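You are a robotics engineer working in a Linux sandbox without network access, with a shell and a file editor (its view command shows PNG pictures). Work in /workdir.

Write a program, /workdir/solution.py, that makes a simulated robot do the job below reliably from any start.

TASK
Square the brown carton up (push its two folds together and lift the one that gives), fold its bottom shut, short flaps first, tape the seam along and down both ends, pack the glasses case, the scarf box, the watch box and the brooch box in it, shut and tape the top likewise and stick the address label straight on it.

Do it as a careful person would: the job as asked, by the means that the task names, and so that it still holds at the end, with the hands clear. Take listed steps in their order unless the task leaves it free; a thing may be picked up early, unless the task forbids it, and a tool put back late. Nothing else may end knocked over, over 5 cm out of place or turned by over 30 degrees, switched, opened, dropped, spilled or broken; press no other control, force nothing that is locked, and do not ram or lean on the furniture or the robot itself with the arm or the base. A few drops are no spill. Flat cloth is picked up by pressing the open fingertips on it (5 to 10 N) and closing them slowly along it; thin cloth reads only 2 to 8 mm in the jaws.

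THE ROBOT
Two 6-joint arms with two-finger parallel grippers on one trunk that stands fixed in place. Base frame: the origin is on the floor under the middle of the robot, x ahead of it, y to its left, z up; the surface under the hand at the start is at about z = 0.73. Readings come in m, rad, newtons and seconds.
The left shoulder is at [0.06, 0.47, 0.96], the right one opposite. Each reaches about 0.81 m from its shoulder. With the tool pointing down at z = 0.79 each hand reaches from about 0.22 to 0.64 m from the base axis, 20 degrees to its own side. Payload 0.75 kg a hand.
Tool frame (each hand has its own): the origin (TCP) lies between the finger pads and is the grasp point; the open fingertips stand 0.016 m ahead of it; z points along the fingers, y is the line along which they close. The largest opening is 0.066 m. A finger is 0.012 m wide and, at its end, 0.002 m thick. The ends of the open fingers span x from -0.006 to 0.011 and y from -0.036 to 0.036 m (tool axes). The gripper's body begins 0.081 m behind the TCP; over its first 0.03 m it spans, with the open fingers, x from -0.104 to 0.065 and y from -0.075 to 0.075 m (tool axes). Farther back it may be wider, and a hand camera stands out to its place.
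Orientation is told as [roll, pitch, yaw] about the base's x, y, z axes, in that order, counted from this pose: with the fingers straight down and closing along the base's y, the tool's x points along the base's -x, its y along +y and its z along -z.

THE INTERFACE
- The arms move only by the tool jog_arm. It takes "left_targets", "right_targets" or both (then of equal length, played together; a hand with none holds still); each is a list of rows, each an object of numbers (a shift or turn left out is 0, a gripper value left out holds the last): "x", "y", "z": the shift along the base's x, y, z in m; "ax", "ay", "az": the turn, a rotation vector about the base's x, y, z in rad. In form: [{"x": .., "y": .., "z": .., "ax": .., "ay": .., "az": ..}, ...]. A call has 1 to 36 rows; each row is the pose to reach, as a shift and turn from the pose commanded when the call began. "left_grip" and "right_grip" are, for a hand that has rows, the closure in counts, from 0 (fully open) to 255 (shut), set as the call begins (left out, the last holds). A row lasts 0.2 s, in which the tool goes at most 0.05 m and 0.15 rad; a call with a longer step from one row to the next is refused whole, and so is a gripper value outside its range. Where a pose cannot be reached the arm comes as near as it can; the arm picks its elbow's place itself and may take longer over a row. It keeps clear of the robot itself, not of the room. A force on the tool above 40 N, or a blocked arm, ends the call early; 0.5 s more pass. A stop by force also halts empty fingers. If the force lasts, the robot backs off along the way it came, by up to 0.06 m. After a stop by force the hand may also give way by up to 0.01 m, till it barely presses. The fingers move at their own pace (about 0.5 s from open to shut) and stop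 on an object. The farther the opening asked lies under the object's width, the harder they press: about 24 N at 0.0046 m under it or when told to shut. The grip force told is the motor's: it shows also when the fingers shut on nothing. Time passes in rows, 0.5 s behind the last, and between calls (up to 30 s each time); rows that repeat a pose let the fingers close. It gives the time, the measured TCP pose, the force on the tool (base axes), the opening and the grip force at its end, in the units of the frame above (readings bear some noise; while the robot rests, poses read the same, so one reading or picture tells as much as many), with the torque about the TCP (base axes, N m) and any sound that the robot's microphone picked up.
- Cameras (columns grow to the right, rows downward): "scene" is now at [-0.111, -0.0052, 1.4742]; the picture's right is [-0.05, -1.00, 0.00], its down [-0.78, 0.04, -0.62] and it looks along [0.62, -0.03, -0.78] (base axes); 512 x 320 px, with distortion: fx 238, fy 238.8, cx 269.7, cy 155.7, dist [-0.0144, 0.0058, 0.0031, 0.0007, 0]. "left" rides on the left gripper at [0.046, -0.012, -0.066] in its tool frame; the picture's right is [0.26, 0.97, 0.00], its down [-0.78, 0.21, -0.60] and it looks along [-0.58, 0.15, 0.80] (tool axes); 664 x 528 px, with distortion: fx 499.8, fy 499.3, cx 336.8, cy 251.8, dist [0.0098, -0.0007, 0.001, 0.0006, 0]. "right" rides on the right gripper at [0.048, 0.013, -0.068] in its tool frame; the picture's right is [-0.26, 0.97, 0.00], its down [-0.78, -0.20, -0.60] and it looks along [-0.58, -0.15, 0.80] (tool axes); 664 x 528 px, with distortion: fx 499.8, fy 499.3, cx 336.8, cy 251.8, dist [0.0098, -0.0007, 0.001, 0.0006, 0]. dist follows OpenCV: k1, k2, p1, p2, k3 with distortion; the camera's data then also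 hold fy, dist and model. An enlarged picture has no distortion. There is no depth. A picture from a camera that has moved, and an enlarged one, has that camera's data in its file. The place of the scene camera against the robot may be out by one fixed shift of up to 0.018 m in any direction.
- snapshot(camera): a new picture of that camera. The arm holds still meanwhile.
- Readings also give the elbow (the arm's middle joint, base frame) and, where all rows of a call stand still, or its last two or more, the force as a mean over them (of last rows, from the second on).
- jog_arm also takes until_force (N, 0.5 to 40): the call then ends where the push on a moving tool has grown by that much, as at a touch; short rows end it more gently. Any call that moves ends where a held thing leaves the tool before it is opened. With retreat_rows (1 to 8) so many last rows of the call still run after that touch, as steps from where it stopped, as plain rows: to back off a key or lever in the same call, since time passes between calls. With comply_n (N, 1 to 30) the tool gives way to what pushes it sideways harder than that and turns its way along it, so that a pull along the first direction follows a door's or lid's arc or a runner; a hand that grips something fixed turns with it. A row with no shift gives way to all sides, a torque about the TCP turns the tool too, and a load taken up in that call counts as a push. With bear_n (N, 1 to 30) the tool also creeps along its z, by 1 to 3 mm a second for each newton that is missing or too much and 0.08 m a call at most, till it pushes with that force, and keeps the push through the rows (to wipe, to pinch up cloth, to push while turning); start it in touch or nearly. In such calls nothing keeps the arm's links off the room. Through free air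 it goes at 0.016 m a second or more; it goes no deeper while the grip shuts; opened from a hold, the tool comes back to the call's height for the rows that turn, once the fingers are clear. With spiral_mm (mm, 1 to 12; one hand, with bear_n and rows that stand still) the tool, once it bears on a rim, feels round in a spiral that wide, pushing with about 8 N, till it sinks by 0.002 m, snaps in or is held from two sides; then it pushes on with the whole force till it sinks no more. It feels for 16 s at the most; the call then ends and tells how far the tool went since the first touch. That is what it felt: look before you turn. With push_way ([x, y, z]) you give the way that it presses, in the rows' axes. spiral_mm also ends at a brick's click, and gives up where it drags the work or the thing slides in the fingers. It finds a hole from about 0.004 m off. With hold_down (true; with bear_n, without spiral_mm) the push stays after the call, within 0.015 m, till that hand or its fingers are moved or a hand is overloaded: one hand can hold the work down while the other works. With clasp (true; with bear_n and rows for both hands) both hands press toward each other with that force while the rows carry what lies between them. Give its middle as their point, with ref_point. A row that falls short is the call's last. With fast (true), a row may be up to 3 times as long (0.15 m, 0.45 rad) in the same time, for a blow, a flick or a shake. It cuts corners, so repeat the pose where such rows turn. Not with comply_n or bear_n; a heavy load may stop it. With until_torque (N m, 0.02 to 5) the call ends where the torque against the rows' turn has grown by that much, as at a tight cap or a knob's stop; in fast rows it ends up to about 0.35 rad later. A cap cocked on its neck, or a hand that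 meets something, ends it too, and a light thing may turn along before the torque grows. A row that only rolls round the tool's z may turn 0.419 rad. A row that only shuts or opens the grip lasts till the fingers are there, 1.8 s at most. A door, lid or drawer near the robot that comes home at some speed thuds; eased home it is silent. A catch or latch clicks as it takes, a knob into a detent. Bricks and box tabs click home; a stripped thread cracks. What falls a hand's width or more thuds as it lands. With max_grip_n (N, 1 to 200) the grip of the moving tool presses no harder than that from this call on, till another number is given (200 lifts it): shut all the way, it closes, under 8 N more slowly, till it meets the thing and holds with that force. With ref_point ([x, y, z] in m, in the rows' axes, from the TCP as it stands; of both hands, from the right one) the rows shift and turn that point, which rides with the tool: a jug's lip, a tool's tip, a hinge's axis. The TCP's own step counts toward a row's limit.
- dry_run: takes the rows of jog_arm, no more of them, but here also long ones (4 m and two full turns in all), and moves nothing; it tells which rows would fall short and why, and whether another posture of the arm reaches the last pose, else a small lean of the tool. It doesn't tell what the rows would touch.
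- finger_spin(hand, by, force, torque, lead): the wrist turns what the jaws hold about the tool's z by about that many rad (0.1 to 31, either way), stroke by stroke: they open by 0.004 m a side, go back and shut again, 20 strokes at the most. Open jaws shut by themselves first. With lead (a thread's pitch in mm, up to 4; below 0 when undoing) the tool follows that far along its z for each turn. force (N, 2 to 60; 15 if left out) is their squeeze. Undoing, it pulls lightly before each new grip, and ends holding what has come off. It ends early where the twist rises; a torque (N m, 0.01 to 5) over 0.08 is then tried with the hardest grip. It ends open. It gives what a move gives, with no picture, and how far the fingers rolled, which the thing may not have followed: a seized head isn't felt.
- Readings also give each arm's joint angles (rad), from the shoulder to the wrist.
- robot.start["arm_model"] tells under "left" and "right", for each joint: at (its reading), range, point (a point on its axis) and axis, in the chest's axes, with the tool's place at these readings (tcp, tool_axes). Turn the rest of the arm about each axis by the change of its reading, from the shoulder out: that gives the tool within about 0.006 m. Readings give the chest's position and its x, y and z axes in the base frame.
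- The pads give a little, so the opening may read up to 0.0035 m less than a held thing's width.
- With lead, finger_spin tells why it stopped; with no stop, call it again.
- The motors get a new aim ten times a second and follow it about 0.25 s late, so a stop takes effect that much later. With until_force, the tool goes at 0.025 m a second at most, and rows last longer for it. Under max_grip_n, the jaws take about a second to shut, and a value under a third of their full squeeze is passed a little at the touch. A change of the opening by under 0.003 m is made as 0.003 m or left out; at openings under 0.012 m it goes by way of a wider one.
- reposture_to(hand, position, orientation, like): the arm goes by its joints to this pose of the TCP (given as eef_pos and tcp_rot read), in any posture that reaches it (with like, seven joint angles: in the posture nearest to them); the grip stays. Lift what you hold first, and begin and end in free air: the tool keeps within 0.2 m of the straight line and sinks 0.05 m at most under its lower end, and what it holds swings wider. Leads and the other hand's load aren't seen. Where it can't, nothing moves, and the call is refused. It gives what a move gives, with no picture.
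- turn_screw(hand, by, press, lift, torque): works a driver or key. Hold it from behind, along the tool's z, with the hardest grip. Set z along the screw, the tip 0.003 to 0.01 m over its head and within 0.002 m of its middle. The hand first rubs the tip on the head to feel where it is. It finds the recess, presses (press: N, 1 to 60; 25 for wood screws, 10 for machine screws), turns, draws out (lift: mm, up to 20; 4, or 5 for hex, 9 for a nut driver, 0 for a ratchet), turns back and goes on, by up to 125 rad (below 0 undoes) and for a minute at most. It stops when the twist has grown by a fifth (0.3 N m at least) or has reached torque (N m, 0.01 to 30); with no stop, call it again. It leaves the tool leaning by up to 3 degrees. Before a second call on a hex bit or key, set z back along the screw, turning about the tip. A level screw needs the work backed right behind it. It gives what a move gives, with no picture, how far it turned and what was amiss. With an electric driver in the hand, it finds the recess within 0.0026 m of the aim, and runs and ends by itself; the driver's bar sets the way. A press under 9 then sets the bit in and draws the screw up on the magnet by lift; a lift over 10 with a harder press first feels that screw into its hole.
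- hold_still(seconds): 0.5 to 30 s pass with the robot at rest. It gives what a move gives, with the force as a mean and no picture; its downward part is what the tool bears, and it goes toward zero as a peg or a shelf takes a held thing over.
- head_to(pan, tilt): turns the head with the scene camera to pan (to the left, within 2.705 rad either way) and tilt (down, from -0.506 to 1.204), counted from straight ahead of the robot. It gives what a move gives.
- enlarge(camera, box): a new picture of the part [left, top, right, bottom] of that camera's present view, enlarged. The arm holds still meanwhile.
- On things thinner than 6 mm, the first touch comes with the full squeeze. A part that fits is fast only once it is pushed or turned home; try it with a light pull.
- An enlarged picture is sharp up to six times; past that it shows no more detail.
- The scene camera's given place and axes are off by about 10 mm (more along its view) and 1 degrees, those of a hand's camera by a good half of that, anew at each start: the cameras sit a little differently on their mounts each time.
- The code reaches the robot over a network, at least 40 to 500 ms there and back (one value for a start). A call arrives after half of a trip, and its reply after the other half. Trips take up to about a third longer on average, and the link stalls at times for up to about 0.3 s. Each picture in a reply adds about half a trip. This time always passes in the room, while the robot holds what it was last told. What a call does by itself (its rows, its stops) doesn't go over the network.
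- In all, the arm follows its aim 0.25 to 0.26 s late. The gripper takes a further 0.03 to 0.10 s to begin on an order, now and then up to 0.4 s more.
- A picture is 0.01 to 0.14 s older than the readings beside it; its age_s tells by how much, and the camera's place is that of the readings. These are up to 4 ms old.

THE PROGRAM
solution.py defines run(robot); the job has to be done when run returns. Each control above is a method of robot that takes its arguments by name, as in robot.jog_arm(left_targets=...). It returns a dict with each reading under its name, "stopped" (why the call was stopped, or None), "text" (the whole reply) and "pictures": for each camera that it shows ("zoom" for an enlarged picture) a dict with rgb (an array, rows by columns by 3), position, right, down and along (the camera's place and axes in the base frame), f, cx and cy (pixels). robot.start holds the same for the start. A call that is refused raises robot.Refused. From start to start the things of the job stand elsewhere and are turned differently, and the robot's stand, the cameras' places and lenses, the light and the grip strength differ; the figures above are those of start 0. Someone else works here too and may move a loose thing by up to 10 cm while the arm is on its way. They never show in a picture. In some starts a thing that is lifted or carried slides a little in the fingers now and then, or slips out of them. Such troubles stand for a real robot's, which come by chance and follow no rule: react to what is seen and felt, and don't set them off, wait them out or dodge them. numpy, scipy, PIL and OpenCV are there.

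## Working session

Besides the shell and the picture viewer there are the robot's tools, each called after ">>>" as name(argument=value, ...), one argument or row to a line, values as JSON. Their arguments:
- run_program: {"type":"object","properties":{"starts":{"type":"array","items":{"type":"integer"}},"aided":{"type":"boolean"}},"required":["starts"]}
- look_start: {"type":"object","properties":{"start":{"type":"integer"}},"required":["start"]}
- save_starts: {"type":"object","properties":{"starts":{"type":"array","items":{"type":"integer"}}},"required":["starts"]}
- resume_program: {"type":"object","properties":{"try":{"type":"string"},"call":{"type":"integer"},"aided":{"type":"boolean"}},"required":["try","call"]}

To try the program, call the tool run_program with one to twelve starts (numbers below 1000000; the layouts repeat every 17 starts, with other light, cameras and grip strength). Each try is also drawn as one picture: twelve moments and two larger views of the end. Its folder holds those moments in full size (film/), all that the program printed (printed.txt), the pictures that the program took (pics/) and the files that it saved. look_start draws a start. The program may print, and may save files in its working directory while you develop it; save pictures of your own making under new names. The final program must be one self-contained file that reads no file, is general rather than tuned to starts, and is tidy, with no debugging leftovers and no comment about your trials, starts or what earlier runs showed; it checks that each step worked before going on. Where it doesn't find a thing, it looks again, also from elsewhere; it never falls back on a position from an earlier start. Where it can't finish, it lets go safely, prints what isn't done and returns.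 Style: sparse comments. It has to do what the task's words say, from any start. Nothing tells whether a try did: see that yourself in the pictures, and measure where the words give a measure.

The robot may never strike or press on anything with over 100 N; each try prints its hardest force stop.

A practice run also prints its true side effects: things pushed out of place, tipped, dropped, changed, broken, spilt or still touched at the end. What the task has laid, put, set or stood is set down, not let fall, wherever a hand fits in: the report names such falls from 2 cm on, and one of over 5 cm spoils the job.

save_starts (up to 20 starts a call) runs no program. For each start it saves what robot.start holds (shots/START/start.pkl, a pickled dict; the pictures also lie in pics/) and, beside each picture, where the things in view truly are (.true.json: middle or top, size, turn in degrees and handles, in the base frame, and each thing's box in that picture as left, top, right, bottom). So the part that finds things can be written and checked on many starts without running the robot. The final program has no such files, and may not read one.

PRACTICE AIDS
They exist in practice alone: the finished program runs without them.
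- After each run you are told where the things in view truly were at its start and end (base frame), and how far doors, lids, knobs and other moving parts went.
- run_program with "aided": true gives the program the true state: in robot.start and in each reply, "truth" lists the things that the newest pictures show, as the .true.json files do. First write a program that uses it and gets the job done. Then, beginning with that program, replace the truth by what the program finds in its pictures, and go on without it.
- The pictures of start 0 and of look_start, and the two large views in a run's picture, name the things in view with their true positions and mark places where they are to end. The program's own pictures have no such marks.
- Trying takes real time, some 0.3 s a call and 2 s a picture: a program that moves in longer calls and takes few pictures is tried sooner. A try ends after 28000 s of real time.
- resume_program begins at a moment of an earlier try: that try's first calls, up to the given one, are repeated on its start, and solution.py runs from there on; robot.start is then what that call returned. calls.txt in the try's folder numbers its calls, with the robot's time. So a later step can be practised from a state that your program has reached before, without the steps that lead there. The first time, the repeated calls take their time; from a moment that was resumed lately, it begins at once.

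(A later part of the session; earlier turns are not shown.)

>>> run_program(
  starts=[1],
  aided=true,
)

```text
start 1: the program ran to its end; ended at 8 s after 9 calls; force stops 0; side effects: none; picture: runs/003_start1/film.png
truly, at the start (base frame, m): brown carton middle [0.437, -0.145, 0.732], turned -90.0 degrees; glasses case middle [0.403, 0.105, 0.748], turned -89.0 degrees; brown carton inside top [0.392, -0.145, 0.818], turned -90.0 degrees; scarf box middle [0.487, 0.105, 0.745], turned -92.0 degrees; watch box middle [0.303, 0.233, 0.75], turned -132.0 degrees; brooch box middle [0.282, 0.145, 0.744], turned -100.0 degrees; address label middle [0.6, 0.115, 0.805], turned -90.0 degrees; brown carton back bottom flap middle [0.343, -0.315, 0.742], turned to 0.0 degrees (shut 90.0, open 0.0); brown carton back wall middle [0.437, -0.315, 0.742], turned to 178.0 degrees (shut 90.0, open 0.0); brown carton front bottom flap middle [0.343, -0.145, 0.732], turned to 0.0 degrees (shut 90.0, open 0.0); brown carton left bottom flap middle [0.347, -0.11, 0.739], turned to 0.0 degrees (shut 90.0, open 0.0); brown carton left wall middle [0.437, -0.11, 0.739], turned to 2.0 degrees (shut 90.0, open 0.0); brown carton back top flap middle [0.531, -0.315, 0.742], turned to 0.0 degrees (shut 90.0, open 0.0); brown carton front top flap middle [0.531, -0.145, 0.732], turned to 0.0 degrees (shut 90.0, open 0.0); brown carton left top flap middle [0.527, -0.11, 0.739], turned to 0.0 degrees (shut 90.0, open 0.0); red tape gun middle [0.451, -0.566, 0.759], turned 10.0 degrees
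truly, at the end (base frame, m): glasses case middle [0.403, 0.105, 0.748], turned -89.0 degrees; brown carton inside top [0.392, -0.145, 0.818], turned -90.0 degrees; scarf box middle [0.487, 0.105, 0.745], turned -92.0 degrees; watch box middle [0.303, 0.233, 0.75], turned -132.0 degrees; brooch box middle [0.282, 0.145, 0.744], turned -100.0 degrees; address label middle [0.6, 0.115, 0.805], turned -90.0 degrees; red tape gun middle [0.451, -0.566, 0.759], turned 10.0 degrees; brown carton right wall middle [0.437, -0.35, 0.735], turned to 2.0 degrees (shut 90.0, open 0.0); brown carton back bottom flap middle [0.343, -0.315, 0.742], turned to 0.0 degrees (shut 90.0, open 0.0); brown carton back wall middle [0.437, -0.315, 0.742], turned to 178.0 degrees (shut 90.0, open 0.0); brown carton right top flap middle [0.527, -0.35, 0.735], turned to -0.0 degrees (shut 90.0, open 0.0); brown carton back top flap middle [0.531, -0.315, 0.742], turned to 0.0 degrees (shut 90.0, open 0.0); battery pack middle [0.342, 0.49, 0.753], turned -86.0 degrees
truly, parts that move: brown carton back bottom flap turns from 90 (shut) to 0 (open) degrees: 0 at the start, 0 to 0 on the way, 0 at the end; brown carton back wall turns from 90 (shut) to 0 (open) degrees: 178 at the start, 178 to 178 on the way, 178 at the end; brown carton front bottom flap turns from 90 (shut) to 0 (open) degrees: 0 at the start, 0 to 0 on the way, 0 at the end; brown carton left bottom flap turns from 90 (shut) to 0 (open) degrees: 0 at the start, 0 to 0 on the way, 0 at the end; brown carton left wall turns from 90 (shut) to 0 (open) degrees: 2 at the start, 2 to 2 on the way, 2 at the end; brown carton back top flap turns from 90 (shut) to 0 (open) degrees: 0 at the start, 0 to 0 on the way, 0 at the end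; brown carton front top flap turns from 90 (shut) to 0 (open) degrees: 0 at the start, 0 to 0 on the way, 0 at the end; brown carton left top flap turns from 90 (shut) to 0 (open) degrees: 0 at the start, 0 to 0 on the way, 0 at the end
, 0.002]
right_force: [-0.5, -0.4, -2.7]
right_torque: [0.01, -0.08, 0.0]
right_gripper_width: 0.066
right_grip_force: 0.1
right_joint angles: [-0.131, -0.141, 0.0, 1.695, -0.003, 1.616, -0.133]
right_elbow: [0.076, -0.472, 1.265]
left joints allow a turn about the tool's z of: [3.491, -2.443]
right joints allow a turn about the tool's z of: [3.142, -2.793]
chest position: [-0.0001, 0.0, 0.9599]
chest axes: [[1.0, 0.0, 0.0], [0.0, 1.0, 0.0], [0.0, 0.0, 1.0]]
head pan, tilt: [-0.127, 1.021] dict_keys([])
time: 3.8
left_eef_pos: [0.2755, 0.3403, 1.1471]
left_tcp_rot: [0.002, 0.012, -0.002]
left_force: [2.8, -2.1, 2.1]
left_torque: [-0.09, -0.12, 0.02]
left_gripper_width: 0.066
left_grip_force: 0.1
left_joint angles: [0.538, -0.309, 0.0, 1.6, 0.005, 1.864, 0.538]
left_elbow: [0.03, 0.488, 1.2641]
right_eef_pos: [0.3683, -0.5113, 1.0721]
right_tcp_rot: [0.0, 0.026, 0.002]
right_force: [-1.1, 0.3, -2.9]
right_torque: [-0.05, -0.11, 0.0]
right_gripper_width: 0.066
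right_grip_force: 0.1
right_joint angles: [-0.131, -0.141, 0.0, 1.691, -0.003, 1.618, -0.134]
right_elbow: [0.076, -0.472, 1.265]
chest position: [-0.0001, 0.0, 0.9599]
chest axes: [[1.0, 0.0, 0.0], [0.0, 1.0, 0.0], [0.0, 0.0, 1.0]]
head pan, tilt: [-0.199, 0.798] dict_keys([])
taken dict_keys(['scene'])
3.19 times; it has an f, cx and cy of its own {'position': array([-0.1052, -0.0205,  1.4843]), 'right': array([-0.1978, -0.9802,  0.    ]), 'down': array([-0.7019,  0.1416, -0.698 ]), 'along': array([ 0.6842, -0.1381, -0.7161]), 'f': 817.7, 'cx': 235.9, 'cy': 303.2, 'age_s': 0.042, 'rgb': (320, 512, 3)}
2.91 times; it has an f, cx and cy of its own {'position': array([-0.1052, -0.0205,  1.4843]), 'right': array([-0.1978, -0.9802,  0.    ]), 'down': array([-0.7019,  0.1416, -0.698 ]), 'along': array([ 0.6842, -0.1381, -0.7161]), 'f': 746.6, 'cx': 187.8, 'cy': 75.3, 'age_s': 0.046, 'rgb': (320, 512, 3)}
3.19 times; it has an f, cx and cy of its own {'position': array([-0.1052, -0.0205,  1.4843]), 'right': array([-0.1978, -0.9802,  0.    ]), 'down': array([-0.7019,  0.1416, -0.698 ]), 'along': array([ 0.6842, -0.1381, -0.7161]), 'f': 818.4, 'cx': -104.2, 'cy': 131.3, 'age_s': 0.027, 'rgb': (320, 512, 3)}
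5.33 times; it has an f, cx and cy of its own {'position': array([-0.1052, -0.0205,  1.4843]), 'right': array([-0.1978, -0.9802,  0.    ]), 'down': array([-0.7019,  0.1416, -0.698 ]), 'along': array([ 0.6842, -0.1381, -0.7161]), 'f': 1365.1, 'cx': 649.8, 'cy': 159.2, 'age_s': 0.044, 'rgb': (320, 512, 3)}
```

```bash
cd /workdir; ls -R runs/003_start1; head -c 5000 runs/003_start1/printed.txt; cat runs/003_start1/calls.txt; cd runs/003_start1/pics; python3 -c "
from PIL import Image
import glob
f=sorted(glob.glob('*zoom*.png'))
W=Image.new('RGB',(1024,640))
for i,x in enumerate(f): W.paste(Image.open(x),((i%2)*512,(i//2)*320))
W.resize((1536,960),Image.LANCZOS).save('/workdir/v/a.png')"
```

```text
runs/003_start1:
calls.txt
film
film.png
pics
printed.txt
solution.py

runs/003_start1/film:
00_0s.png
01_0s.png
02_0s.png
03_4s.png
04_4s.png
05_4s.png
06_4s.png
07_4s.png
08_4s.png
09_8s.png
10_8s.png
11_8s.png

runs/003_start1/pics:
000_left.json
000_left.png
000_right.json
000_right.png
000_scene.json
000_scene.png
003_scene.json
003_scene.png
004_zoom.json
004_zoom.png
005_zoom.json
005_zoom.png
006_zoom.json
006_zoom.png
007_zoom.json
007_zoom.png
008_left.json
008_left.png
009_right.json
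009_right.png
/workdir/runs/003_start1 ['.link', 'solution.py', 'printed.txt', 'pics'] 3.13.15 (main, Aug  5 2026, 12:25:43) [GCC 15.3.0] True
['Refused', 'start']
{'name': 'brown carton', 'centre': [0.437, -0.145, 0.732], 'size': [0.24, 0.101, 0.004], 'yaw': -90.0, 'tilt': 0, 'foot_top_z': [0.73, 0.733]}
{'name': 'glasses case', 'centre': [0.403, 0.105, 0.748], 'size': [0.145, 0.05, 0.036], 'yaw': -89.0, 'tilt': 0, 'foot_top_z': [0.73, 0.766]}
{'name': 'brown carton inside', 'top': [0.392, -0.145, 0.818], 'size': [0.228, 0.158], 'yaw': -90.0}
{'name': 'scarf box', 'centre': [0.487, 0.105, 0.745], 'size': [0.125, 0.052, 0.03], 'yaw': -92.0, 'tilt': 0, 'foot_top_z': [0.73, 0.76]}
{'name': 'watch box', 'centre': [0.303, 0.233, 0.75], 'size': [0.066, 0.054, 0.04], 'yaw': -132.0, 'tilt': 0, 'foot_top_z': [0.73, 0.77]}
{'name': 'brooch box', 'centre': [0.282, 0.145, 0.744], 'size': [0.05, 0.05, 0.028], 'yaw': -100.0, 'tilt': 0, 'foot_top_z': [0.73, 0.758]}
{'name': 'address label', 'centre': [0.6, 0.115, 0.805], 'size': [0.076, 0.114, 0.0], 'yaw': -90.0, 'tilt': 0, 'foot_top_z': [0.804, 0.806]}
{'name': 'brown carton back bottom flap', 'centre': [0.343, -0.315, 0.742], 'handles': [[0.309, -0.354, 0.742]], 'moves': 'turns', 'axis': [0.0, -1.0, 0.0], 'pivot': [0.386, -0.315, 0.742], 'now': 0.0, 'shut_open': [90.0, 0.0]}
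{'name': 'brown carton back wall', 'centre': [0.437, -0.315, 0.742], 'moves': 'turns', 'axis': [-1.0, 0.0, 0.0], 'pivot': [0.437, -0.435, 0.74], 'now': 178.0, 'shut_open': [90.0, 0.0]}
{'name': 'brown carton front bottom flap', 'centre': [0.343, -0.145, 0.732], 'handles': [[0.308, -0.106, 0.732]], 'moves': 'turns', 'axis': [0.0, 1.0, 0.0], 'pivot': [0.386, -0.145, 0.732], 'now': 0.0, 'shut_open': [90.0, 0.0]}
{'name': 'brown carton left bottom flap', 'centre': [0.347, -0.11, 0.739], 'handles': [[0.312, -0.137, 0.74]], 'moves': 'turns', 'axis': [0.0, -1.0, 0.03], 'pivot': [0.39, -0.11, 0.739], 'now': 0.0, 'shut_open': [90.0, 0.0]}
{'name': 'brown carton left wall', 'centre': [0.437, -0.11, 0.739], 'moves': 'turns', 'axis': [-1.0, 0.0, 0.0], 'pivot': [0.437, -0.195, 0.74], 'now': 2.0, 'shut_open': [90.0, 0.0]}
{'name': 'brown carton back top flap', 'centre': [0.531, -0.315, 0.742], 'handles': [[0.566, -0.315, 0.742]], 'moves': 'turns', 'axis': [0.0, 1.0, 0.0], 'pivot': [0.488, -0.315, 0.742], 'now': 0.0, 'shut_open': [90.0, 0.0]}
{'name': 'brown carton front top flap', 'centre': [0.531, -0.145, 0.732], 'handles': [[0.566, -0.145, 0.732]], 'moves': 'turns', 'axis': [0.0, -1.0, 0.0], 'pivot': [0.488, -0.145, 0.732], 'now': 0.0, 'shut_open': [90.0, 0.0]}
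{'name': 'brown carton left top flap', 'centre': [0.527, -0.11, 0.739], 'handles': [[0.562, -0.11, 0.739]], 'moves': 'turns', 'axis': [0.0, 1.0, -0.03], 'pivot': [0.484, -0.11, 0.739], 'now': 0.0, 'shut_open': [90.0, 0.0]}
{'name': 'red tape gun', 'centre': [0.451, -0.566, 0.759], 'size': [0.307, 0.125, 0.058], 'yaw': 10.0, 'tilt': 0, 'foot_top_z': [0.73, 0.788], 'handles': [[0.362, -0.599, 0.759]]}
time: 2.3
left_eef_pos: [0.2759, 0.34, 1.1473]
left_tcp_rot: [0.002, 0.011, -0.002]
left_force: [3.5, -2.4, 2.6]
left_torque: [-0.08, -0.08, 0.03]
left_gripper_width: 0.066
left_grip_force: 0.0
left_joint angles: [0.538, -0.309, 0.0, 1.599, 0.005, 1.862, 0.538]
left_elbow: [0.03, 0.488, 1.2641]
right_eef_pos: [0.3683, -0.5113, 1.0711]
right_tcp_rot: [0.0, 0.026, 0.002]
right_force: [-0.5, -0.4, -2.7]
right_torque: [0.01, -0.08, 0.0]
right_gripper_width: 0.066
right_grip_force: 0.1
right_joint angles: [-0.131, -0.141, 0.0, 1.695, -0.003, 1.616, -0.133]
right_elbow: [0.076, -0.472, 1.265]
left joints allow a turn about the tool's z of: [3.491, -2.443]
right joints allow a turn about the tool's z of: [3.142, -2.793]
chest position: [-0.0001, 0.0, 0.9599]
chest axes: [[1.0, 0.0, 0.0], [0.0, 1.0, 0.0], [0.0, 0.0, 1.0]]
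head pan, tilt: [-0.127, 1.021] dict_keys([])
time: 3.8
left_eef_pos: [0.2755, 0.3403, 1.1471]
left_tcp_rot: [0.002, 0.012, -0.002]
left_force: [2.8, -2.1, 2.1]
left_torque: [-0.09, -0.12, 0.02]
left_gripper_width: 0.066
left_grip_force: 0.1
left_joint angles: [0.538, -0.309, 0.0, 1.6, 0.005, 1.864, 0.538]
left_elbow: [0.03, 0.488, 1.2641]
right_eef_pos: [0.3683, -0.5113, 1.0721]
right_tcp_rot: [0.0, 0.026, 0.002]
right_force: [-1.1, 0.3, -2.9]
right_torque: [-0.05, -0.11, 0.0]
right_gripper_width: 0.066
right_grip_force: 0.1
right_joint angles: [-0.131, -0.141, 0.0, 1.691, -0.003, 1.618, -0.134]
right_elbow: [0.076, -0.472, 1.265]
chest position: [-0.0001, 0.0, 0.9599]
chest axes: [[1.0, 0.0, 0.0], [0.0, 1.0, 0.0], [0.0, 0.0, 1.0]]
head pan, tilt: [-0.199, 0.798] dict_keys([])
taken dict_keys(['scene'])
3.19 times; it has an f, cx and cy of its own {'position': array([-0.1052, -0.0205,  1.4843]), 'right': array([-0.1978, -0.9802,  0.    ]), 'down': array([-0.7019,  0.1416, -0.698 ]), 'along': array([ 0.6842, -0.1381, -0.7161]), 'f': 817.7, 'cx': 235.9, 'cy': 303.2, 'age_s': 0.042, 'rgb': (320, 512, 3)}
2.91 times; it has an f, cx and cy of its own {'position': 1 2.3 s jog_arm
2 3.8 s head_to
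3 4.2 s snapshot
4 4.7 s enlarge
5 5.2 s enlarge
6 5.8 s enlarge
7 6.3 s enlarge
8 6.8 s snapshot
9 7.4 s snapshot
```

View /workdir/v/a.png

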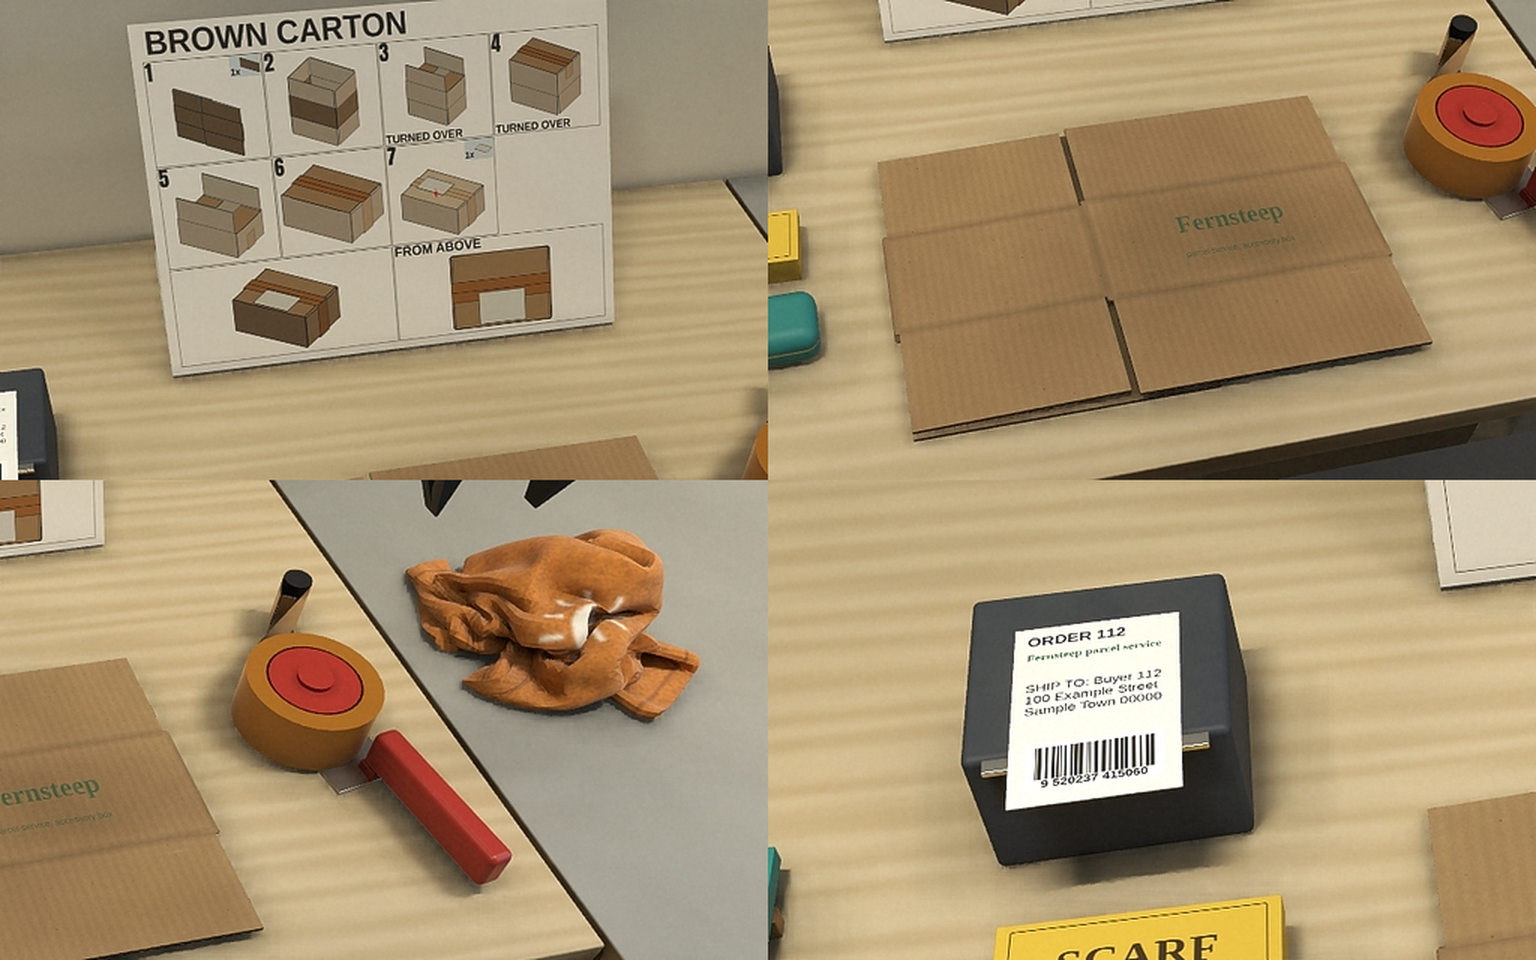

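```bash
cd /workdir; cat > dev/kin.py <<'E'
import pickle,numpy as np
np.set_printoptions(precision=4,suppress=True)
for i in [0,1,5]:
    s=pickle.load(open(f'/workdir/shots/{i}/start.pkl','rb'))
    for h in ['left','right']:
        m=s['arm_model'][h]
        P=np.array(m['point']);A=np.array(m['axis']);q=np.array(m['at'])
        # undo joints to zero
        from scipy.spatial.transform import Rotation as Ro
        T=np.array(m['tcp']);R=np.array(m['tool_axes']).T
        P=P.copy();A=A.copy()
        for j in range(7):
            if j==2: continue
            r=Ro.from_rotvec(-q[j]*A[j]/np.linalg.norm(A[j])).as_matrix()
            for k in range(j+1,7):
                P[k]=P[j]+r@(P[k]-P[j]);A[k]=r@A[k]
            T=P[j]+r@(T-P[j]);R=r@R
        print(i,h);print(np.c_[P,A]);print(T,R.ravel())
E
python3 dev/kin.py | head -40; cat shots/1/pics/000_scene.json; echo; cat shots/2/pics/000_scene.json; echo;  cat shots/2/pics/000_left.json; ls -la runs/003_start1
```

```text
0 left
[[ 0.06    0.47   -0.048   0.      0.     -1.    ]
 [ 0.06    0.47    0.      0.0001  1.      0.    ]
 [ 0.06    0.47    0.      0.      0.      0.    ]
 [ 0.1196  0.47    0.3     0.0001  1.      0.    ]
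 [ 0.1196  0.47    0.5    -0.0001 -0.     -1.    ]
 [ 0.1195  0.4701  0.5999  0.0001  1.     -0.0001]
 [ 0.1195  0.47    0.7048 -0.0001 -0.     -1.    ]]
[0.1194 0.47   0.7998] [ 1.      0.0008 -0.0007 -0.0008  1.      0.      0.0008 -0.      1.    ]
0 right
[[ 0.06   -0.47   -0.048   0.      0.      1.    ]
 [ 0.06   -0.47    0.      0.      1.      0.    ]
 [ 0.06   -0.47    0.      0.      0.      0.    ]
 [ 0.1195 -0.4699  0.3     0.      1.     -0.    ]
 [ 0.1195 -0.47    0.5     0.      0.0001  1.    ]
 [ 0.1195 -0.47    0.6     0.0001  1.     -0.0001]
 [ 0.1195 -0.47    0.7047  0.      0.0001  1.    ]]
[ 0.1195 -0.47    0.7997] [ 1.     -0.0007 -0.0008  0.0007  1.      0.0001  0.0007 -0.      1.    ]
1 left
[[ 0.06    0.47   -0.0481  0.      0.     -1.    ]
 [ 0.06    0.47    0.     -0.0001  1.      0.    ]
 [ 0.06    0.47    0.      0.      0.      0.    ]
 [ 0.1195  0.47    0.3    -0.0001  1.      0.    ]
 [ 0.1196  0.47    0.5001 -0.     -0.     -1.    ]
 [ 0.1196  0.47    0.6001 -0.0001  0.9999  0.    ]
 [ 0.1196  0.47    0.7049 -0.0001  0.     -1.    ]]
[0.1196 0.4699 0.7999] [ 1.      0.0007 -0.0007 -0.0008  1.     -0.      0.0006  0.0001  1.    ]
1 right
[[ 0.06   -0.47   -0.048   0.      0.      1.    ]
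 [ 0.06   -0.47    0.     -0.      1.      0.    ]
 [ 0.06   -0.47    0.      0.      0.      0.    ]
 [ 0.1196 -0.47    0.3    -0.      1.      0.    ]
 [ 0.1195 -0.47    0.4999  0.0001 -0.      1.    ]
 [ 0.1195 -0.47    0.5999  0.      1.      0.0001]
 [ 0.1195 -0.47    0.7048  0.0001 -0.0001  1.    ]]
[ 0.1194 -0.4701  0.7997] [ 1.     -0.0008 -0.0007  0.0008  1.     -0.0001  0.0007  0.0001  1.    ]
5 left
[[ 0.06    0.47   -0.0481  0.      0.     -1.    ]
 [ 0.06    0.47    0.     -0.      1.      0.    ]
 [ 0.06    0.47    0.      0.      0.      0.    ]
{"position": [-0.122, -0.011, 1.4632], "right": [-0.1273, -0.9919, 0.0], "down": [-0.8453, 0.1085, -0.5232], "along": [0.519, -0.0666, -0.8522], "f": 256.2, "cx": 269.7, "cy": 155.7, "fy": 257.0, "dist": [-0.0144, 0.0058, 0.0031, 0.0007, 0], "model": "radial", "age_s": 0.042}
{"position": [-0.1085, 0.0004, 1.477], "right": [0.0048, -1.0, 0.0], "down": [-0.7641, -0.0037, -0.6451], "along": [0.6451, 0.0031, -0.7641], "f": 262.4, "cx": 269.7, "cy": 155.7, "fy": 263.3, "dist": [-0.0144, 0.0058, 0.0031, 0.0007, 0], "model": "radial", "age_s": 0.095}
{"position": [0.2695, 0.1424, 1.0948], "right": [-0.2554, 0.9667, 0.0133], "down": [0.782, 0.1986, 0.5908], "along": [0.5685, 0.1613, -0.8067], "f": 499.8, "cx": 336.8, "cy": 251.8, "fy": 499.3, "dist": [0.0098, -0.0007, 0.001, 0.0006, 0], "model": "radial", "age_s": 0.091}total 940
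drwxr-xr-x 4 agent agent   4096 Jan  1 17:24 .
drwxr-xr-x 4 agent agent   4096 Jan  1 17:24 ..
-rw-r--r-- 1 agent agent    147 Jan  1  1970 calls.txt
drwxr-xr-x 2 agent agent   4096 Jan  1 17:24 film
-rw-r--r-- 1 agent agent 929376 Jan  1  1970 film.png
drwxr-xr-x 2 agent agent   4096 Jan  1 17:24 pics
-rw-r--r-- 1 agent agent   5857 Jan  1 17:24 printed.txt
-rw-r--r-- 1 agent agent   1329 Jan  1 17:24 solution.py
```

```bash
cd /workdir; cat > dev/lib.py <<'E'
import numpy as np, time, pickle
from scipy.spatial.transform import Rotation as Ro
np.set_printoptions(precision=4,suppress=True,linewidth=160)
R0=np.diag([-1.,1,-1])
A=lambda *a: np.array(a[0] if len(a)==1 else a,float)
def unit(v): v=A(v); return v/np.linalg.norm(v)
def rx(a): return Ro.from_rotvec([a,0,0]).as_matrix()
def ry(a): return Ro.from_rotvec([0,a,0]).as_matrix()
def rz(a): return Ro.from_rotvec([0,0,a]).as_matrix()
def rv(v): return Ro.from_rotvec(v).as_matrix()
def logr(R): return Ro.from_matrix(R).as_rotvec()
def rpy(r): return Ro.from_euler('xyz',r).as_matrix()@R0
def torpy(R): return Ro.from_matrix(R@R0.T).as_euler('xyz')
D=np.radians
def frame(z,y=None,x=None):
    z=unit(z)
    if y is not None:
        y=A(y); y=unit(y-z*(y@z)); x=np.cross(y,z)
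    else:
        x=A(x); x=unit(x-z*(x@z)); y=np.cross(z,x)
    return np.c_[x,y,z]
SH={'left':A(0.06,0.47,0.96),'right':A(0.06,-0.47,0.96)}
SG={'left':-1,'right':1}
LO=A(-3.054,-1.815,0.035,-3.054,-1.832,-3.054);HI=A(3.054,1.2217,3.106,3.054,2.199,3.054)
def fk(h,q):
    s=SG[h]; R=rz(s*q[0])@ry(q[1]); e=SH[h]+R@A(0.0595,0,0.3); R=R@ry(q[2]); w=e+R@A(0,0,0.3)
    R=R@rz(s*q[3])@ry(q[4])@rz(s*q[5]); return w+0.2*R[:,2],R,e,w
def ik(h,p,R,flip=False):
    s=SG[h]; w=A(p)-0.2*R[:,2]-SH[h]; a=np.arctan2(w[1],w[0]); r=np.hypot(w[0],w[1]); d=np.hypot(r,w[2])
    L1=np.hypot(.0595,.3); o=np.arctan2(.0595,.3); c=(d*d-L1*L1-.09)/(2*L1*.3)
    if abs(c)>1: return None
    b=np.arccos(c); t=np.arctan2(r,w[2])-np.arctan2(.3*np.sin(b),L1+.3*np.cos(b))
    q1=t-o; q2=b+o
    M=(rz(a)@ry(q1+q2)).T@R
    q4=np.arccos(np.clip(M[2,2],-1,1)); q3=np.arctan2(M[1,2],M[0,2]); q5=np.arctan2(M[2,1],-M[2,0])
    if flip:
        q4=-q4; q3=(q3+2*np.pi)%(2*np.pi)-np.pi; q5=(q5+2*np.pi)%(2*np.pi)-np.pi
    return A(s*a,q1,q2,s*q3,q4,s*q5)
def ok(h,p,R,flip=False,m=0.03):
    q=ik(h,p,R,flip); return q is not None and bool(np.all(q>LO+m) and np.all(q<HI-m))
CAM={'left':(A(0.046,-0.012,-0.066),unit([-0.58,0.15,0.80])),'right':(A(0.048,0.013,-0.068),unit([-0.58,-0.15,0.80]))}
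def proj(p,P):
    d=np.atleast_2d(A(P))-p['position']; z=d@p['along']; x=d@p['right']/z; y=d@p['down']/z
    if 'dist' in p:
        k1,k2,p1,p2,k3=p['dist']; r=x*x+y*y; g=1+k1*r+k2*r*r+k3*r**3
        x,y=x*g+2*p1*x*y+p2*(r+2*x*x),y*g+p1*(r+2*y*y)+2*p2*x*y
    o=np.c_[p['cx']+p['f']*x,p['cy']+p.get('fy',p['f'])*y]
    return o[0] if np.ndim(P)==1 else o
class Bot:
    def __init__(s,robot):
        s.r=robot; s.last=robot.start; s.cmd={}; s.truth={}; s.n=0
        s.take(robot.start); s.n=0
        for h in SH: s.cmd[h]=s.pose(h)
        s.t0=time.time()
    def take(s,r):
        s.n+=1
        if 'left_eef_pos' in r: s.last=r
        for t in r.get('truth',[]) or []: s.truth[t['name']]=t
        return r
    def pose(s,h): return A(s.last[h+'_eef_pos']),rpy(s.last[h+'_tcp_rot'])
    def q(s,h): return np.delete(A(s.last[h+'_joint angles']),2)
    def F(s,h): return A(s.last[h+'_force'])
    def w(s,h): return s.last[h+'_gripper_width']
    def say(s,tag='',hs=('left','right')):
        for h in hs:
            p,R=s.pose(h)
            print(f"[{s.n} t={s.last['time']}] {tag} {h[0]} p={p} e={(p-s.cmd[h][0])*1000} er={np.degrees(logr(R@s.cmd[h][1].T)).round(1)} F={s.F(h)} T={A(s.last[h+'_torque'])} w={s.w(h)} g={s.last[h+'_grip_force']}")
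    def path(s,L=None,R=None,v=0.035,w=0.12,n=None,hold=0,lg=None,rg=None,**kw):
        W={h:[(A(p),M) for p,M in x] for h,x in (('left',L),('right',R)) if x is not None}
        K=max(len(x) for x in W.values()); rows={h:[] for h in W}; cur={h:s.cmd[h] for h in W}
        for k in range(K):
            tg={h:W[h][min(k,len(W[h])-1)] for h in W}
            m=n or max(1,*[int(np.ceil(max(np.linalg.norm(tg[h][0]-cur[h][0])/v,np.linalg.norm(logr(tg[h][1]@cur[h][1].T))/w)-1e-6)) for h in W])
            for h in W:
                d=logr(tg[h][1]@cur[h][1].T)
                rows[h]+=[(cur[h][0]+(tg[h][0]-cur[h][0])*(i+1)/m,rv(d*(i+1)/m)@cur[h][1]) for i in range(m)]
            cur=tg
        for h in W: rows[h]+=[rows[h][-1]]*hold
        N=len(next(iter(rows.values()))); i=0
        while i<N:
            j=min(N,i+36)
            for h in W:
                for k in range(i,j):
                    if np.linalg.norm(logr(rows[h][k][1]@s.cmd[h][1].T))>2.9: j=k; break
            a=dict(kw)
            for h in W:
                p0,M0=s.cmd[h]
                a[h+'_targets']=[dict(zip(('x','y','z','ax','ay','az'),map(float,np.r_[p-p0,logr(M@M0.T)]))) for p,M in rows[h][i:j]]
            if lg is not None: a['left_grip']=int(lg)
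            if rg is not None: a['right_grip']=int(rg)
            r=s.take(s.r.jog_arm(**a))
            extra=[l for l in r['text'].split('\n') if not l.startswith(('time','left_','right_','chest','head','left joints','right joints'))]
            if extra: print('   >>',' | '.join(extra))
            if r['stopped'] or 'bear_n' in kw or 'comply_n' in kw:
                if r['stopped']: print('   STOP',r['stopped'])
                for h in W: s.cmd[h]=s.pose(h)
                if r['stopped']: return r
            else:
                for h in W: s.cmd[h]=rows[h][j-1]
            i=j
        return r
    def go(s,h,p=None,R=None,g=None,d=None,**kw):
        p=s.cmd[h][0] if p is None else A(p); R=s.cmd[h][1] if R is None else R
        if d is not None: p=p+A(d)
        if not (ok(h,p,R,m=0) or ok(h,p,R,True,m=0)): print('   UNREACHABLE',h,p,ik(h,p,R))
        return s.path(L=[(p,R)],lg=g,**kw) if h=='left' else s.path(R=[(p,R)],rg=g,**kw)
    def grip(s,h,g,n=4,**kw): return s.go(h,g=g,n=n,**kw)
    def snap(s,c):
        r=s.take(s.r.snapshot(camera=c)); return r['pictures'][c]
    def zoom(s,c,box):
        r=s.take(s.r.enlarge(camera=c,box=[int(x) for x in box])); return r['pictures']['zoom']
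    def head(s,pan,tilt): s.take(s.r.head_to(pan=pan,tilt=tilt)); s.sc=None
    def zoomat(s,P,w=128):
        if getattr(s,'sc',None) is None: s.sc=s.snap('scene')
        u,v=proj(s.sc,P); hh=w*320/512
        u=np.clip(u,w/2,511-w/2); v=np.clip(v,hh/2,319-hh/2)
        return s.zoom('scene',[u-w/2,v-hh/2,u+w/2,v+hh/2])
    def hold(s,t): return s.take(s.r.hold_still(seconds=t))
    def lookpose(s,h,P,dirn,dist,ytool):
        c,a=CAM[h]; T=frame(a,y=[0,1,0]); R=frame(dirn,y=ytool)@T.T
        return A(P)-unit(dirn)*dist-R@c,R
    def carton(s,all=False):
        o=[]
        for n,t in s.truth.items():
            if 'now' in t: o.append(f"{n.replace('brown carton ','').replace(' flap','').replace('bottom','B').replace('top','T')}:{t['now']:.0f}")
        c=s.truth.get('brown carton',{})
        print('   carton',c.get('centre'),c.get('yaw'),c.get('tilt'),' '.join(sorted(o)))
E
cat > dev/mont.py <<'E'
import sys,glob,os
from PIL import Image,ImageDraw
# usage: mont.py run cols width pat... 
run=sorted(glob.glob('/workdir/runs/*'))[-1] if sys.argv[1]=='-' else glob.glob(f'/workdir/runs/{sys.argv[1]}*')[0]
cols=int(sys.argv[2]);w=int(sys.argv[3]);fs=[]
for p in sys.argv[4:]: fs+=sorted(f for f in glob.glob(f'{run}/{p}') if f.endswith(('png','jpg')))
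ims=[Image.open(f).convert('RGB') for f in fs]
ims=[i.resize((w,int(i.height*w/i.width)),Image.LANCZOS) for i in ims]
rows=[ims[i:i+cols] for i in range(0,len(ims),cols)]
W=Image.new('RGB',(w*min(cols,len(ims)),sum(max(i.height for i in r) for r in rows)));y=0;k=0
for r in rows:
    for j,i in enumerate(r):
        ImageDraw.Draw(i).text((3,3),os.path.basename(fs[k])[:-4],fill=(0,255,255));W.paste(i,(j*w,y));k+=1
    y+=max(i.height for i in r)
W.save('/workdir/v/a.png');print(run,len(fs),W.size)
E
cat > solution.py <<'E'
import sys
sys.path.insert(0,'/workdir/dev')
def run(robot):
    import step
    step.run(robot)
E
cat > dev/step.py <<'E'
from lib import *
def run(robot):
    b=Bot(robot)
    G=A(0.49,-0.56,0.76)
    b.go('left',(0.28,0.3,1.1))
    for P,dr,dist,yt in [((0.47,-0.57,0.76),(0.1,0,-1),0.36,(0,1,0)),((0.54,-0.55,0.76),(0.3,0,-1),0.24,(0,1,0)),((0.53,-0.55,0.76),(0.3,-0.8,-0.6),0.27,(1,0.3,0)),((0.53,-0.55,0.76),(0.3,0.8,-0.6),0.27,(-1,0.3,0))]:
        for sgn in (1,-1):
            p,R=b.lookpose('right',P,dr,dist,sgn*A(yt))
            if ok('right',p,R): break
        print(p,ik('right',p,R))
        if not ok('right',p,R): continue
        b.go('right',b.cmd['right'][0]*A(1,1,0)+A(0,0,1.02))
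        b.go('right',p*A(1,1,0)+A(0,0,1.02),R); b.go('right',p,R); b.say('',['right']); b.snap('right')
    print(time.time()-b.t0)
E

```

```text
(no output)
```

>>> run_program(
  starts=[1],
)

```text
start 1: the program ran to its end; ended at 30 s after 17 calls; force stops 0; side effects: none; picture: runs/004_start1/film.png
truly, at the start (base frame, m): brown carton middle [0.437, -0.145, 0.732], turned -90.0 degrees; glasses case middle [0.403, 0.105, 0.748], turned -89.0 degrees; brown carton inside top [0.392, -0.145, 0.818], turned -90.0 degrees; scarf box middle [0.487, 0.105, 0.745], turned -92.0 degrees; watch box middle [0.303, 0.233, 0.75], turned -132.0 degrees; brooch box middle [0.282, 0.145, 0.744], turned -100.0 degrees; address label middle [0.6, 0.115, 0.805], turned -90.0 degrees; brown carton back bottom flap middle [0.343, -0.315, 0.742], turned to 0.0 degrees (shut 90.0, open 0.0); brown carton back wall middle [0.437, -0.315, 0.742], turned to 178.0 degrees (shut 90.0, open 0.0); brown carton front bottom flap middle [0.343, -0.145, 0.732], turned to 0.0 degrees (shut 90.0, open 0.0); brown carton left bottom flap middle [0.347, -0.11, 0.739], turned to 0.0 degrees (shut 90.0, open 0.0); brown carton left wall middle [0.437, -0.11, 0.739], turned to 2.0 degrees (shut 90.0, open 0.0); brown carton back top flap middle [0.531, -0.315, 0.742], turned to 0.0 degrees (shut 90.0, open 0.0); brown carton front top flap middle [0.531, -0.145, 0.732], turned to 0.0 degrees (shut 90.0, open 0.0); brown carton left top flap middle [0.527, -0.11, 0.739], turned to 0.0 degrees (shut 90.0, open 0.0); red tape gun middle [0.451, -0.566, 0.759], turned 10.0 degrees
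truly, at the end (base frame, m): brown carton middle [0.437, -0.145, 0.732], turned -90.0 degrees; glasses case middle [0.403, 0.105, 0.748], turned -89.0 degrees; brown carton inside top [0.392, -0.145, 0.818], turned -90.0 degrees; scarf box middle [0.487, 0.105, 0.745], turned -92.0 degrees; watch box middle [0.303, 0.233, 0.75], turned -132.0 degrees; brooch box middle [0.282, 0.145, 0.744], turned -100.0 degrees; address label middle [0.6, 0.115, 0.805], turned -90.0 degrees; orange t-shirt middle [0.54, -0.809, 0.76], its own corners (two of the hem, then the upper outer ends) [[0.554, -0.843, 0.737], [0.557, -0.816, 0.731], [0.625, -0.751, 0.731], [0.439, -0.837, 0.731]], the middle of its top edge [0.522, -0.765, 0.732], 21% lying open; red tape gun middle [0.451, -0.566, 0.759], turned 10.0 degrees; brown carton right wall middle [0.437, -0.35, 0.735], turned to 2.0 degrees (shut 90.0, open 0.0); brown carton right top flap middle [0.527, -0.35, 0.735], turned to -0.0 degrees (shut 90.0, open 0.0); battery pack middle [0.342, 0.49, 0.753], turned -86.0 degrees; brown carton back wall middle [0.437, -0.315, 0.742], turned to 178.0 degrees (shut 90.0, open 0.0); brown carton back top flap middle [0.531, -0.315, 0.742], turned to 0.0 degrees (shut 90.0, open 0.0); brown carton back bottom flap middle [0.343, -0.315, 0.742], turned to 0.0 degrees (shut 90.0, open 0.0); phone bridge middle [0.517, 0.295, 0.747], turned -90.0 degrees
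truly, parts that move: brown carton back bottom flap turns from 90 (shut) to 0 (open) degrees: 0 at the start, 0 to 0 on the way, 0 at the end; brown carton back wall turns from 90 (shut) to 0 (open) degrees: 178 at the start, 178 to 178 on the way, 178 at the end; brown carton front bottom flap turns from 90 (shut) to 0 (open) degrees: 0 at the start, 0 to 0 on the way, 0 at the end; brown carton left bottom flap turns from 90 (shut) to 0 (open) degrees: 0 at the start, 0 to 0 on the way, 0 at the end; brown carton left wall turns from 90 (shut) to 0 (open) degrees: 2 at the start, 2 to 2 on the way, 2 at the end; brown carton back top flap turns from 90 (shut) to 0 (open) degrees: 0 at the start, 0 to 0 on the way, 0 at the end; brown carton front top flap turns from 90 (shut) to 0 (open) degrees: 0 at the start, 0 to 0 on the way, 0 at the end; brown carton left top flap turns from 90 (shut) to 0 (open) degrees: 0 at the start, 0 to 0 on the way, 0 at the end
[ 0.4415 -0.5704  1.0343] [-0.2529  0.5105  1.0183 -0.0103  2.1582 -0.3118]
[4 t=7.5]  r p=[ 0.4415 -0.5683  1.0352] e=[-0.0132  2.0617  0.9096] er=[ 0.9 -0.  -0.8] F=[-6.4  1.8 -2. ] T=[ 0.02 -0.11  0.  ] w=0.066 g=0.1
[ 0.4942 -0.5504  0.9089] [-0.2061  0.6123  1.2124  0.0513  1.6749 -0.2778]
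[8 t=12.0]  r p=[ 0.4937 -0.5497  0.9145] e=[-0.5335  0.6617  5.6079] er=[ 0.8 -0.4 -0.7] F=[ 1.2 -0.1  1.7] T=[0.05 0.08 0.  ] w=0.066 g=0.1
[ 0.4761 -0.4072  0.8659] [ 0.2983  0.2867  1.9185 -0.4425  0.8143  1.7157]
[12 t=19.4]  r p=[ 0.4763 -0.4068  0.8711] e=[0.1941 0.3957 5.2146] er=[-0.3 -0.5  0.1] F=[0.4 0.7 2.7] T=[-0.03  0.09 -0.04] w=0.066 g=0.0
[ 0.4768 -0.693   0.8659] [-0.6104  0.6345  1.3177  0.29    1.3799 -2.0416]
[16 t=28.8]  r p=[ 0.4755 -0.6925  0.869 ] e=[-1.2884  0.5431  3.0916] er=[1.1 0.9 0.2] F=[ 1.  -1.8  1.3] T=[0.06 0.03 0.01] w=0.066 g=0.2
19.593047618865967
```

```bash
cd /workdir; python3 dev/mont.py - 2 664 'pics/0[0-9][1-9]_right*' 'pics/0[1-9]0_right*'
```

```text
/workdir/runs/004_start1 4 (1328, 1056)
```

View /workdir/v/a.png

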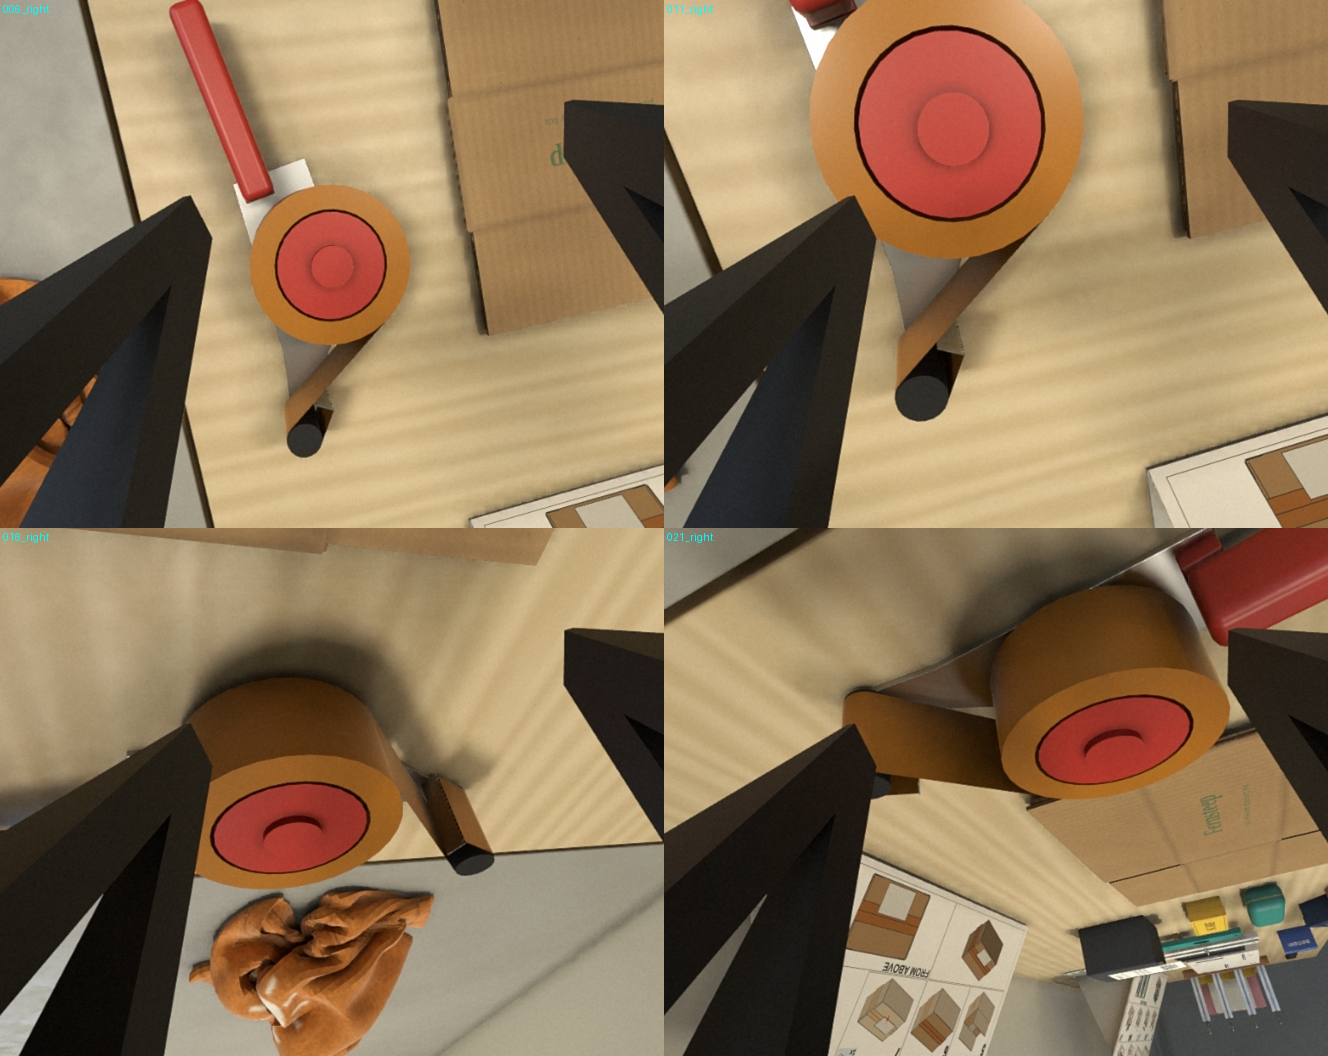

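```bash
cd /workdir; cat > dev/step.py <<'E'
from lib import *
def run(robot):
    b=Bot(robot)
    for P,dr,dist,yt,w in [((0.47,-0.57,0.76),(0.1,0,-1),0.42,(0,1,0),0),((0.595,-0.54,0.76),(0.0,0,-1),0.26,(0,1,0),170),((0.595,-0.54,0.76),(0.1,-0.8,-0.45),0.2,(1,0.3,0),260),((0.595,-0.54,0.76),(-0.15,-0.5,-0.8),0.2,(1,0.0,0),260)]:
        for sgn in (1,-1):
            p,R=b.lookpose('right',P,dr,dist,sgn*A(yt))
            if ok('right',p,R): break
        if not ok('right',p,R): print('no');continue
        b.go('right',b.cmd['right'][0]*A(1,1,0)+A(0,0,1.02))
        b.go('right',p*A(1,1,0)+A(0,0,1.02),R); b.go('right',p,R); pic=b.snap('right')
        u,v=proj(pic,P)
        if w: b.zoom('right',[u-w/2,v-w*.4,u+w/2,v+w*.4])
E

```

```text
(no output)
```

>>> run_program(
  starts=[1],
)

```text
start 1: the program ran to its end; ended at 26 s after 15 calls; force stops 0; side effects: none; picture: runs/005_start1/film.png
truly, at the start (base frame, m): brown carton middle [0.437, -0.145, 0.732], turned -90.0 degrees; glasses case middle [0.403, 0.105, 0.748], turned -89.0 degrees; brown carton inside top [0.392, -0.145, 0.818], turned -90.0 degrees; scarf box middle [0.487, 0.105, 0.745], turned -92.0 degrees; watch box middle [0.303, 0.233, 0.75], turned -132.0 degrees; brooch box middle [0.282, 0.145, 0.744], turned -100.0 degrees; address label middle [0.6, 0.115, 0.805], turned -90.0 degrees; brown carton back bottom flap middle [0.343, -0.315, 0.742], turned to 0.0 degrees (shut 90.0, open 0.0); brown carton back wall middle [0.437, -0.315, 0.742], turned to 178.0 degrees (shut 90.0, open 0.0); brown carton front bottom flap middle [0.343, -0.145, 0.732], turned to 0.0 degrees (shut 90.0, open 0.0); brown carton left bottom flap middle [0.347, -0.11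, 0.739], turned to 0.0 degrees (shut 90.0, open 0.0); brown carton left wall middle [0.437, -0.11, 0.739], turned to 2.0 degrees (shut 90.0, open 0.0); brown carton back top flap middle [0.531, -0.315, 0.742], turned to 0.0 degrees (shut 90.0, open 0.0); brown carton front top flap middle [0.531, -0.145, 0.732], turned to 0.0 degrees (shut 90.0, open 0.0); brown carton left top flap middle [0.527, -0.11, 0.739], turned to 0.0 degrees (shut 90.0, open 0.0); red tape gun middle [0.451, -0.566, 0.759], turned 10.0 degrees
truly, at the end (base frame, m): brown carton middle [0.437, -0.145, 0.732], turned -90.0 degrees; glasses case middle [0.403, 0.105, 0.748], turned -89.0 degrees; brown carton inside top [0.392, -0.145, 0.818], turned -90.0 degrees; scarf box middle [0.487, 0.105, 0.745], turned -92.0 degrees; watch box middle [0.303, 0.233, 0.75], turned -132.0 degrees; brooch box middle [0.282, 0.145, 0.744], turned -100.0 degrees; address label middle [0.6, 0.115, 0.805], turned -90.0 degrees; red tape gun middle [0.451, -0.566, 0.759], turned 10.0 degrees; brown carton right top flap middle [0.527, -0.35, 0.735], turned to -0.0 degrees (shut 90.0, open 0.0); brown carton back top flap middle [0.531, -0.315, 0.742], turned to 0.0 degrees (shut 90.0, open 0.0); brown carton back wall middle [0.437, -0.315, 0.742], turned to 178.0 degrees (shut 90.0, open 0.0); leaflet middle [0.826, -0.26, 0.863], turned -90.0 degrees; brown carton back bottom flap middle [0.343, -0.315, 0.742], turned to 0.0 degrees (shut 90.0, open 0.0); orange t-shirt middle [0.54, -0.809, 0.76], its own corners (two of the hem, then the upper outer ends) [[0.554, -0.843, 0.737], [0.557, -0.816, 0.731], [0.625, -0.751, 0.731], [0.439, -0.837, 0.731]], the middle of its top edge [0.522, -0.765, 0.732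], 21% lying open; brown carton front top flap middle [0.531, -0.145, 0.732], turned to 0.0 degrees (shut 90.0, open 0.0); brown carton left bottom flap middle [0.347, -0.11, 0.739], turned to 0.0 degrees (shut 90.0, open 0.0)
truly, parts that move: brown carton back bottom flap turns from 90 (shut) to 0 (open) degrees: 0 at the start, 0 to 0 on the way, 0 at the end; brown carton back wall turns from 90 (shut) to 0 (open) degrees: 178 at the start, 178 to 178 on the way, 178 at the end; brown carton front bottom flap turns from 90 (shut) to 0 (open) degrees: 0 at the start, 0 to 0 on the way, 0 at the end; brown carton left bottom flap turns from 90 (shut) to 0 (open) degrees: 0 at the start, 0 to 0 on the way, 0 at the end; brown carton left wall turns from 90 (shut) to 0 (open) degrees: 2 at the start, 2 to 2 on the way, 2 at the end; brown carton back top flap turns from 90 (shut) to 0 (open) degrees: 0 at the start, 0 to 0 on the way, 0 at the end; brown carton front top flap turns from 90 (shut) to 0 (open) degrees: 0 at the start, 0 to 0 on the way, 0 at the end; brown carton left top flap turns from 90 (shut) to 0 (open) degrees: 0 at the start, 0 to 0 on the way, 0 at the end
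no
   UNREACHABLE right [ 0.6128 -0.4785  1.02  ] None
   >> right hand out of reach, approached as far as the arm can: row 5 (row 5: the arm is stretched; short by 0.009 m and 0.105 rad)
```

```bash
cd /workdir; ls runs/005*/pics; python3 dev/mont.py - 2 664 'pics/00[1-9]_right*' 'pics/*zoom*'
```

```text
000_left.json
000_left.png
000_right.json
000_right.png
000_scene.json
000_scene.png
006_right.json
006_right.png
011_right.json
011_right.png
012_zoom.json
012_zoom.png
017_right.json
017_right.png
018_zoom.json
018_zoom.png
/workdir/runs/005_start1 3 (1328, 1052)
```

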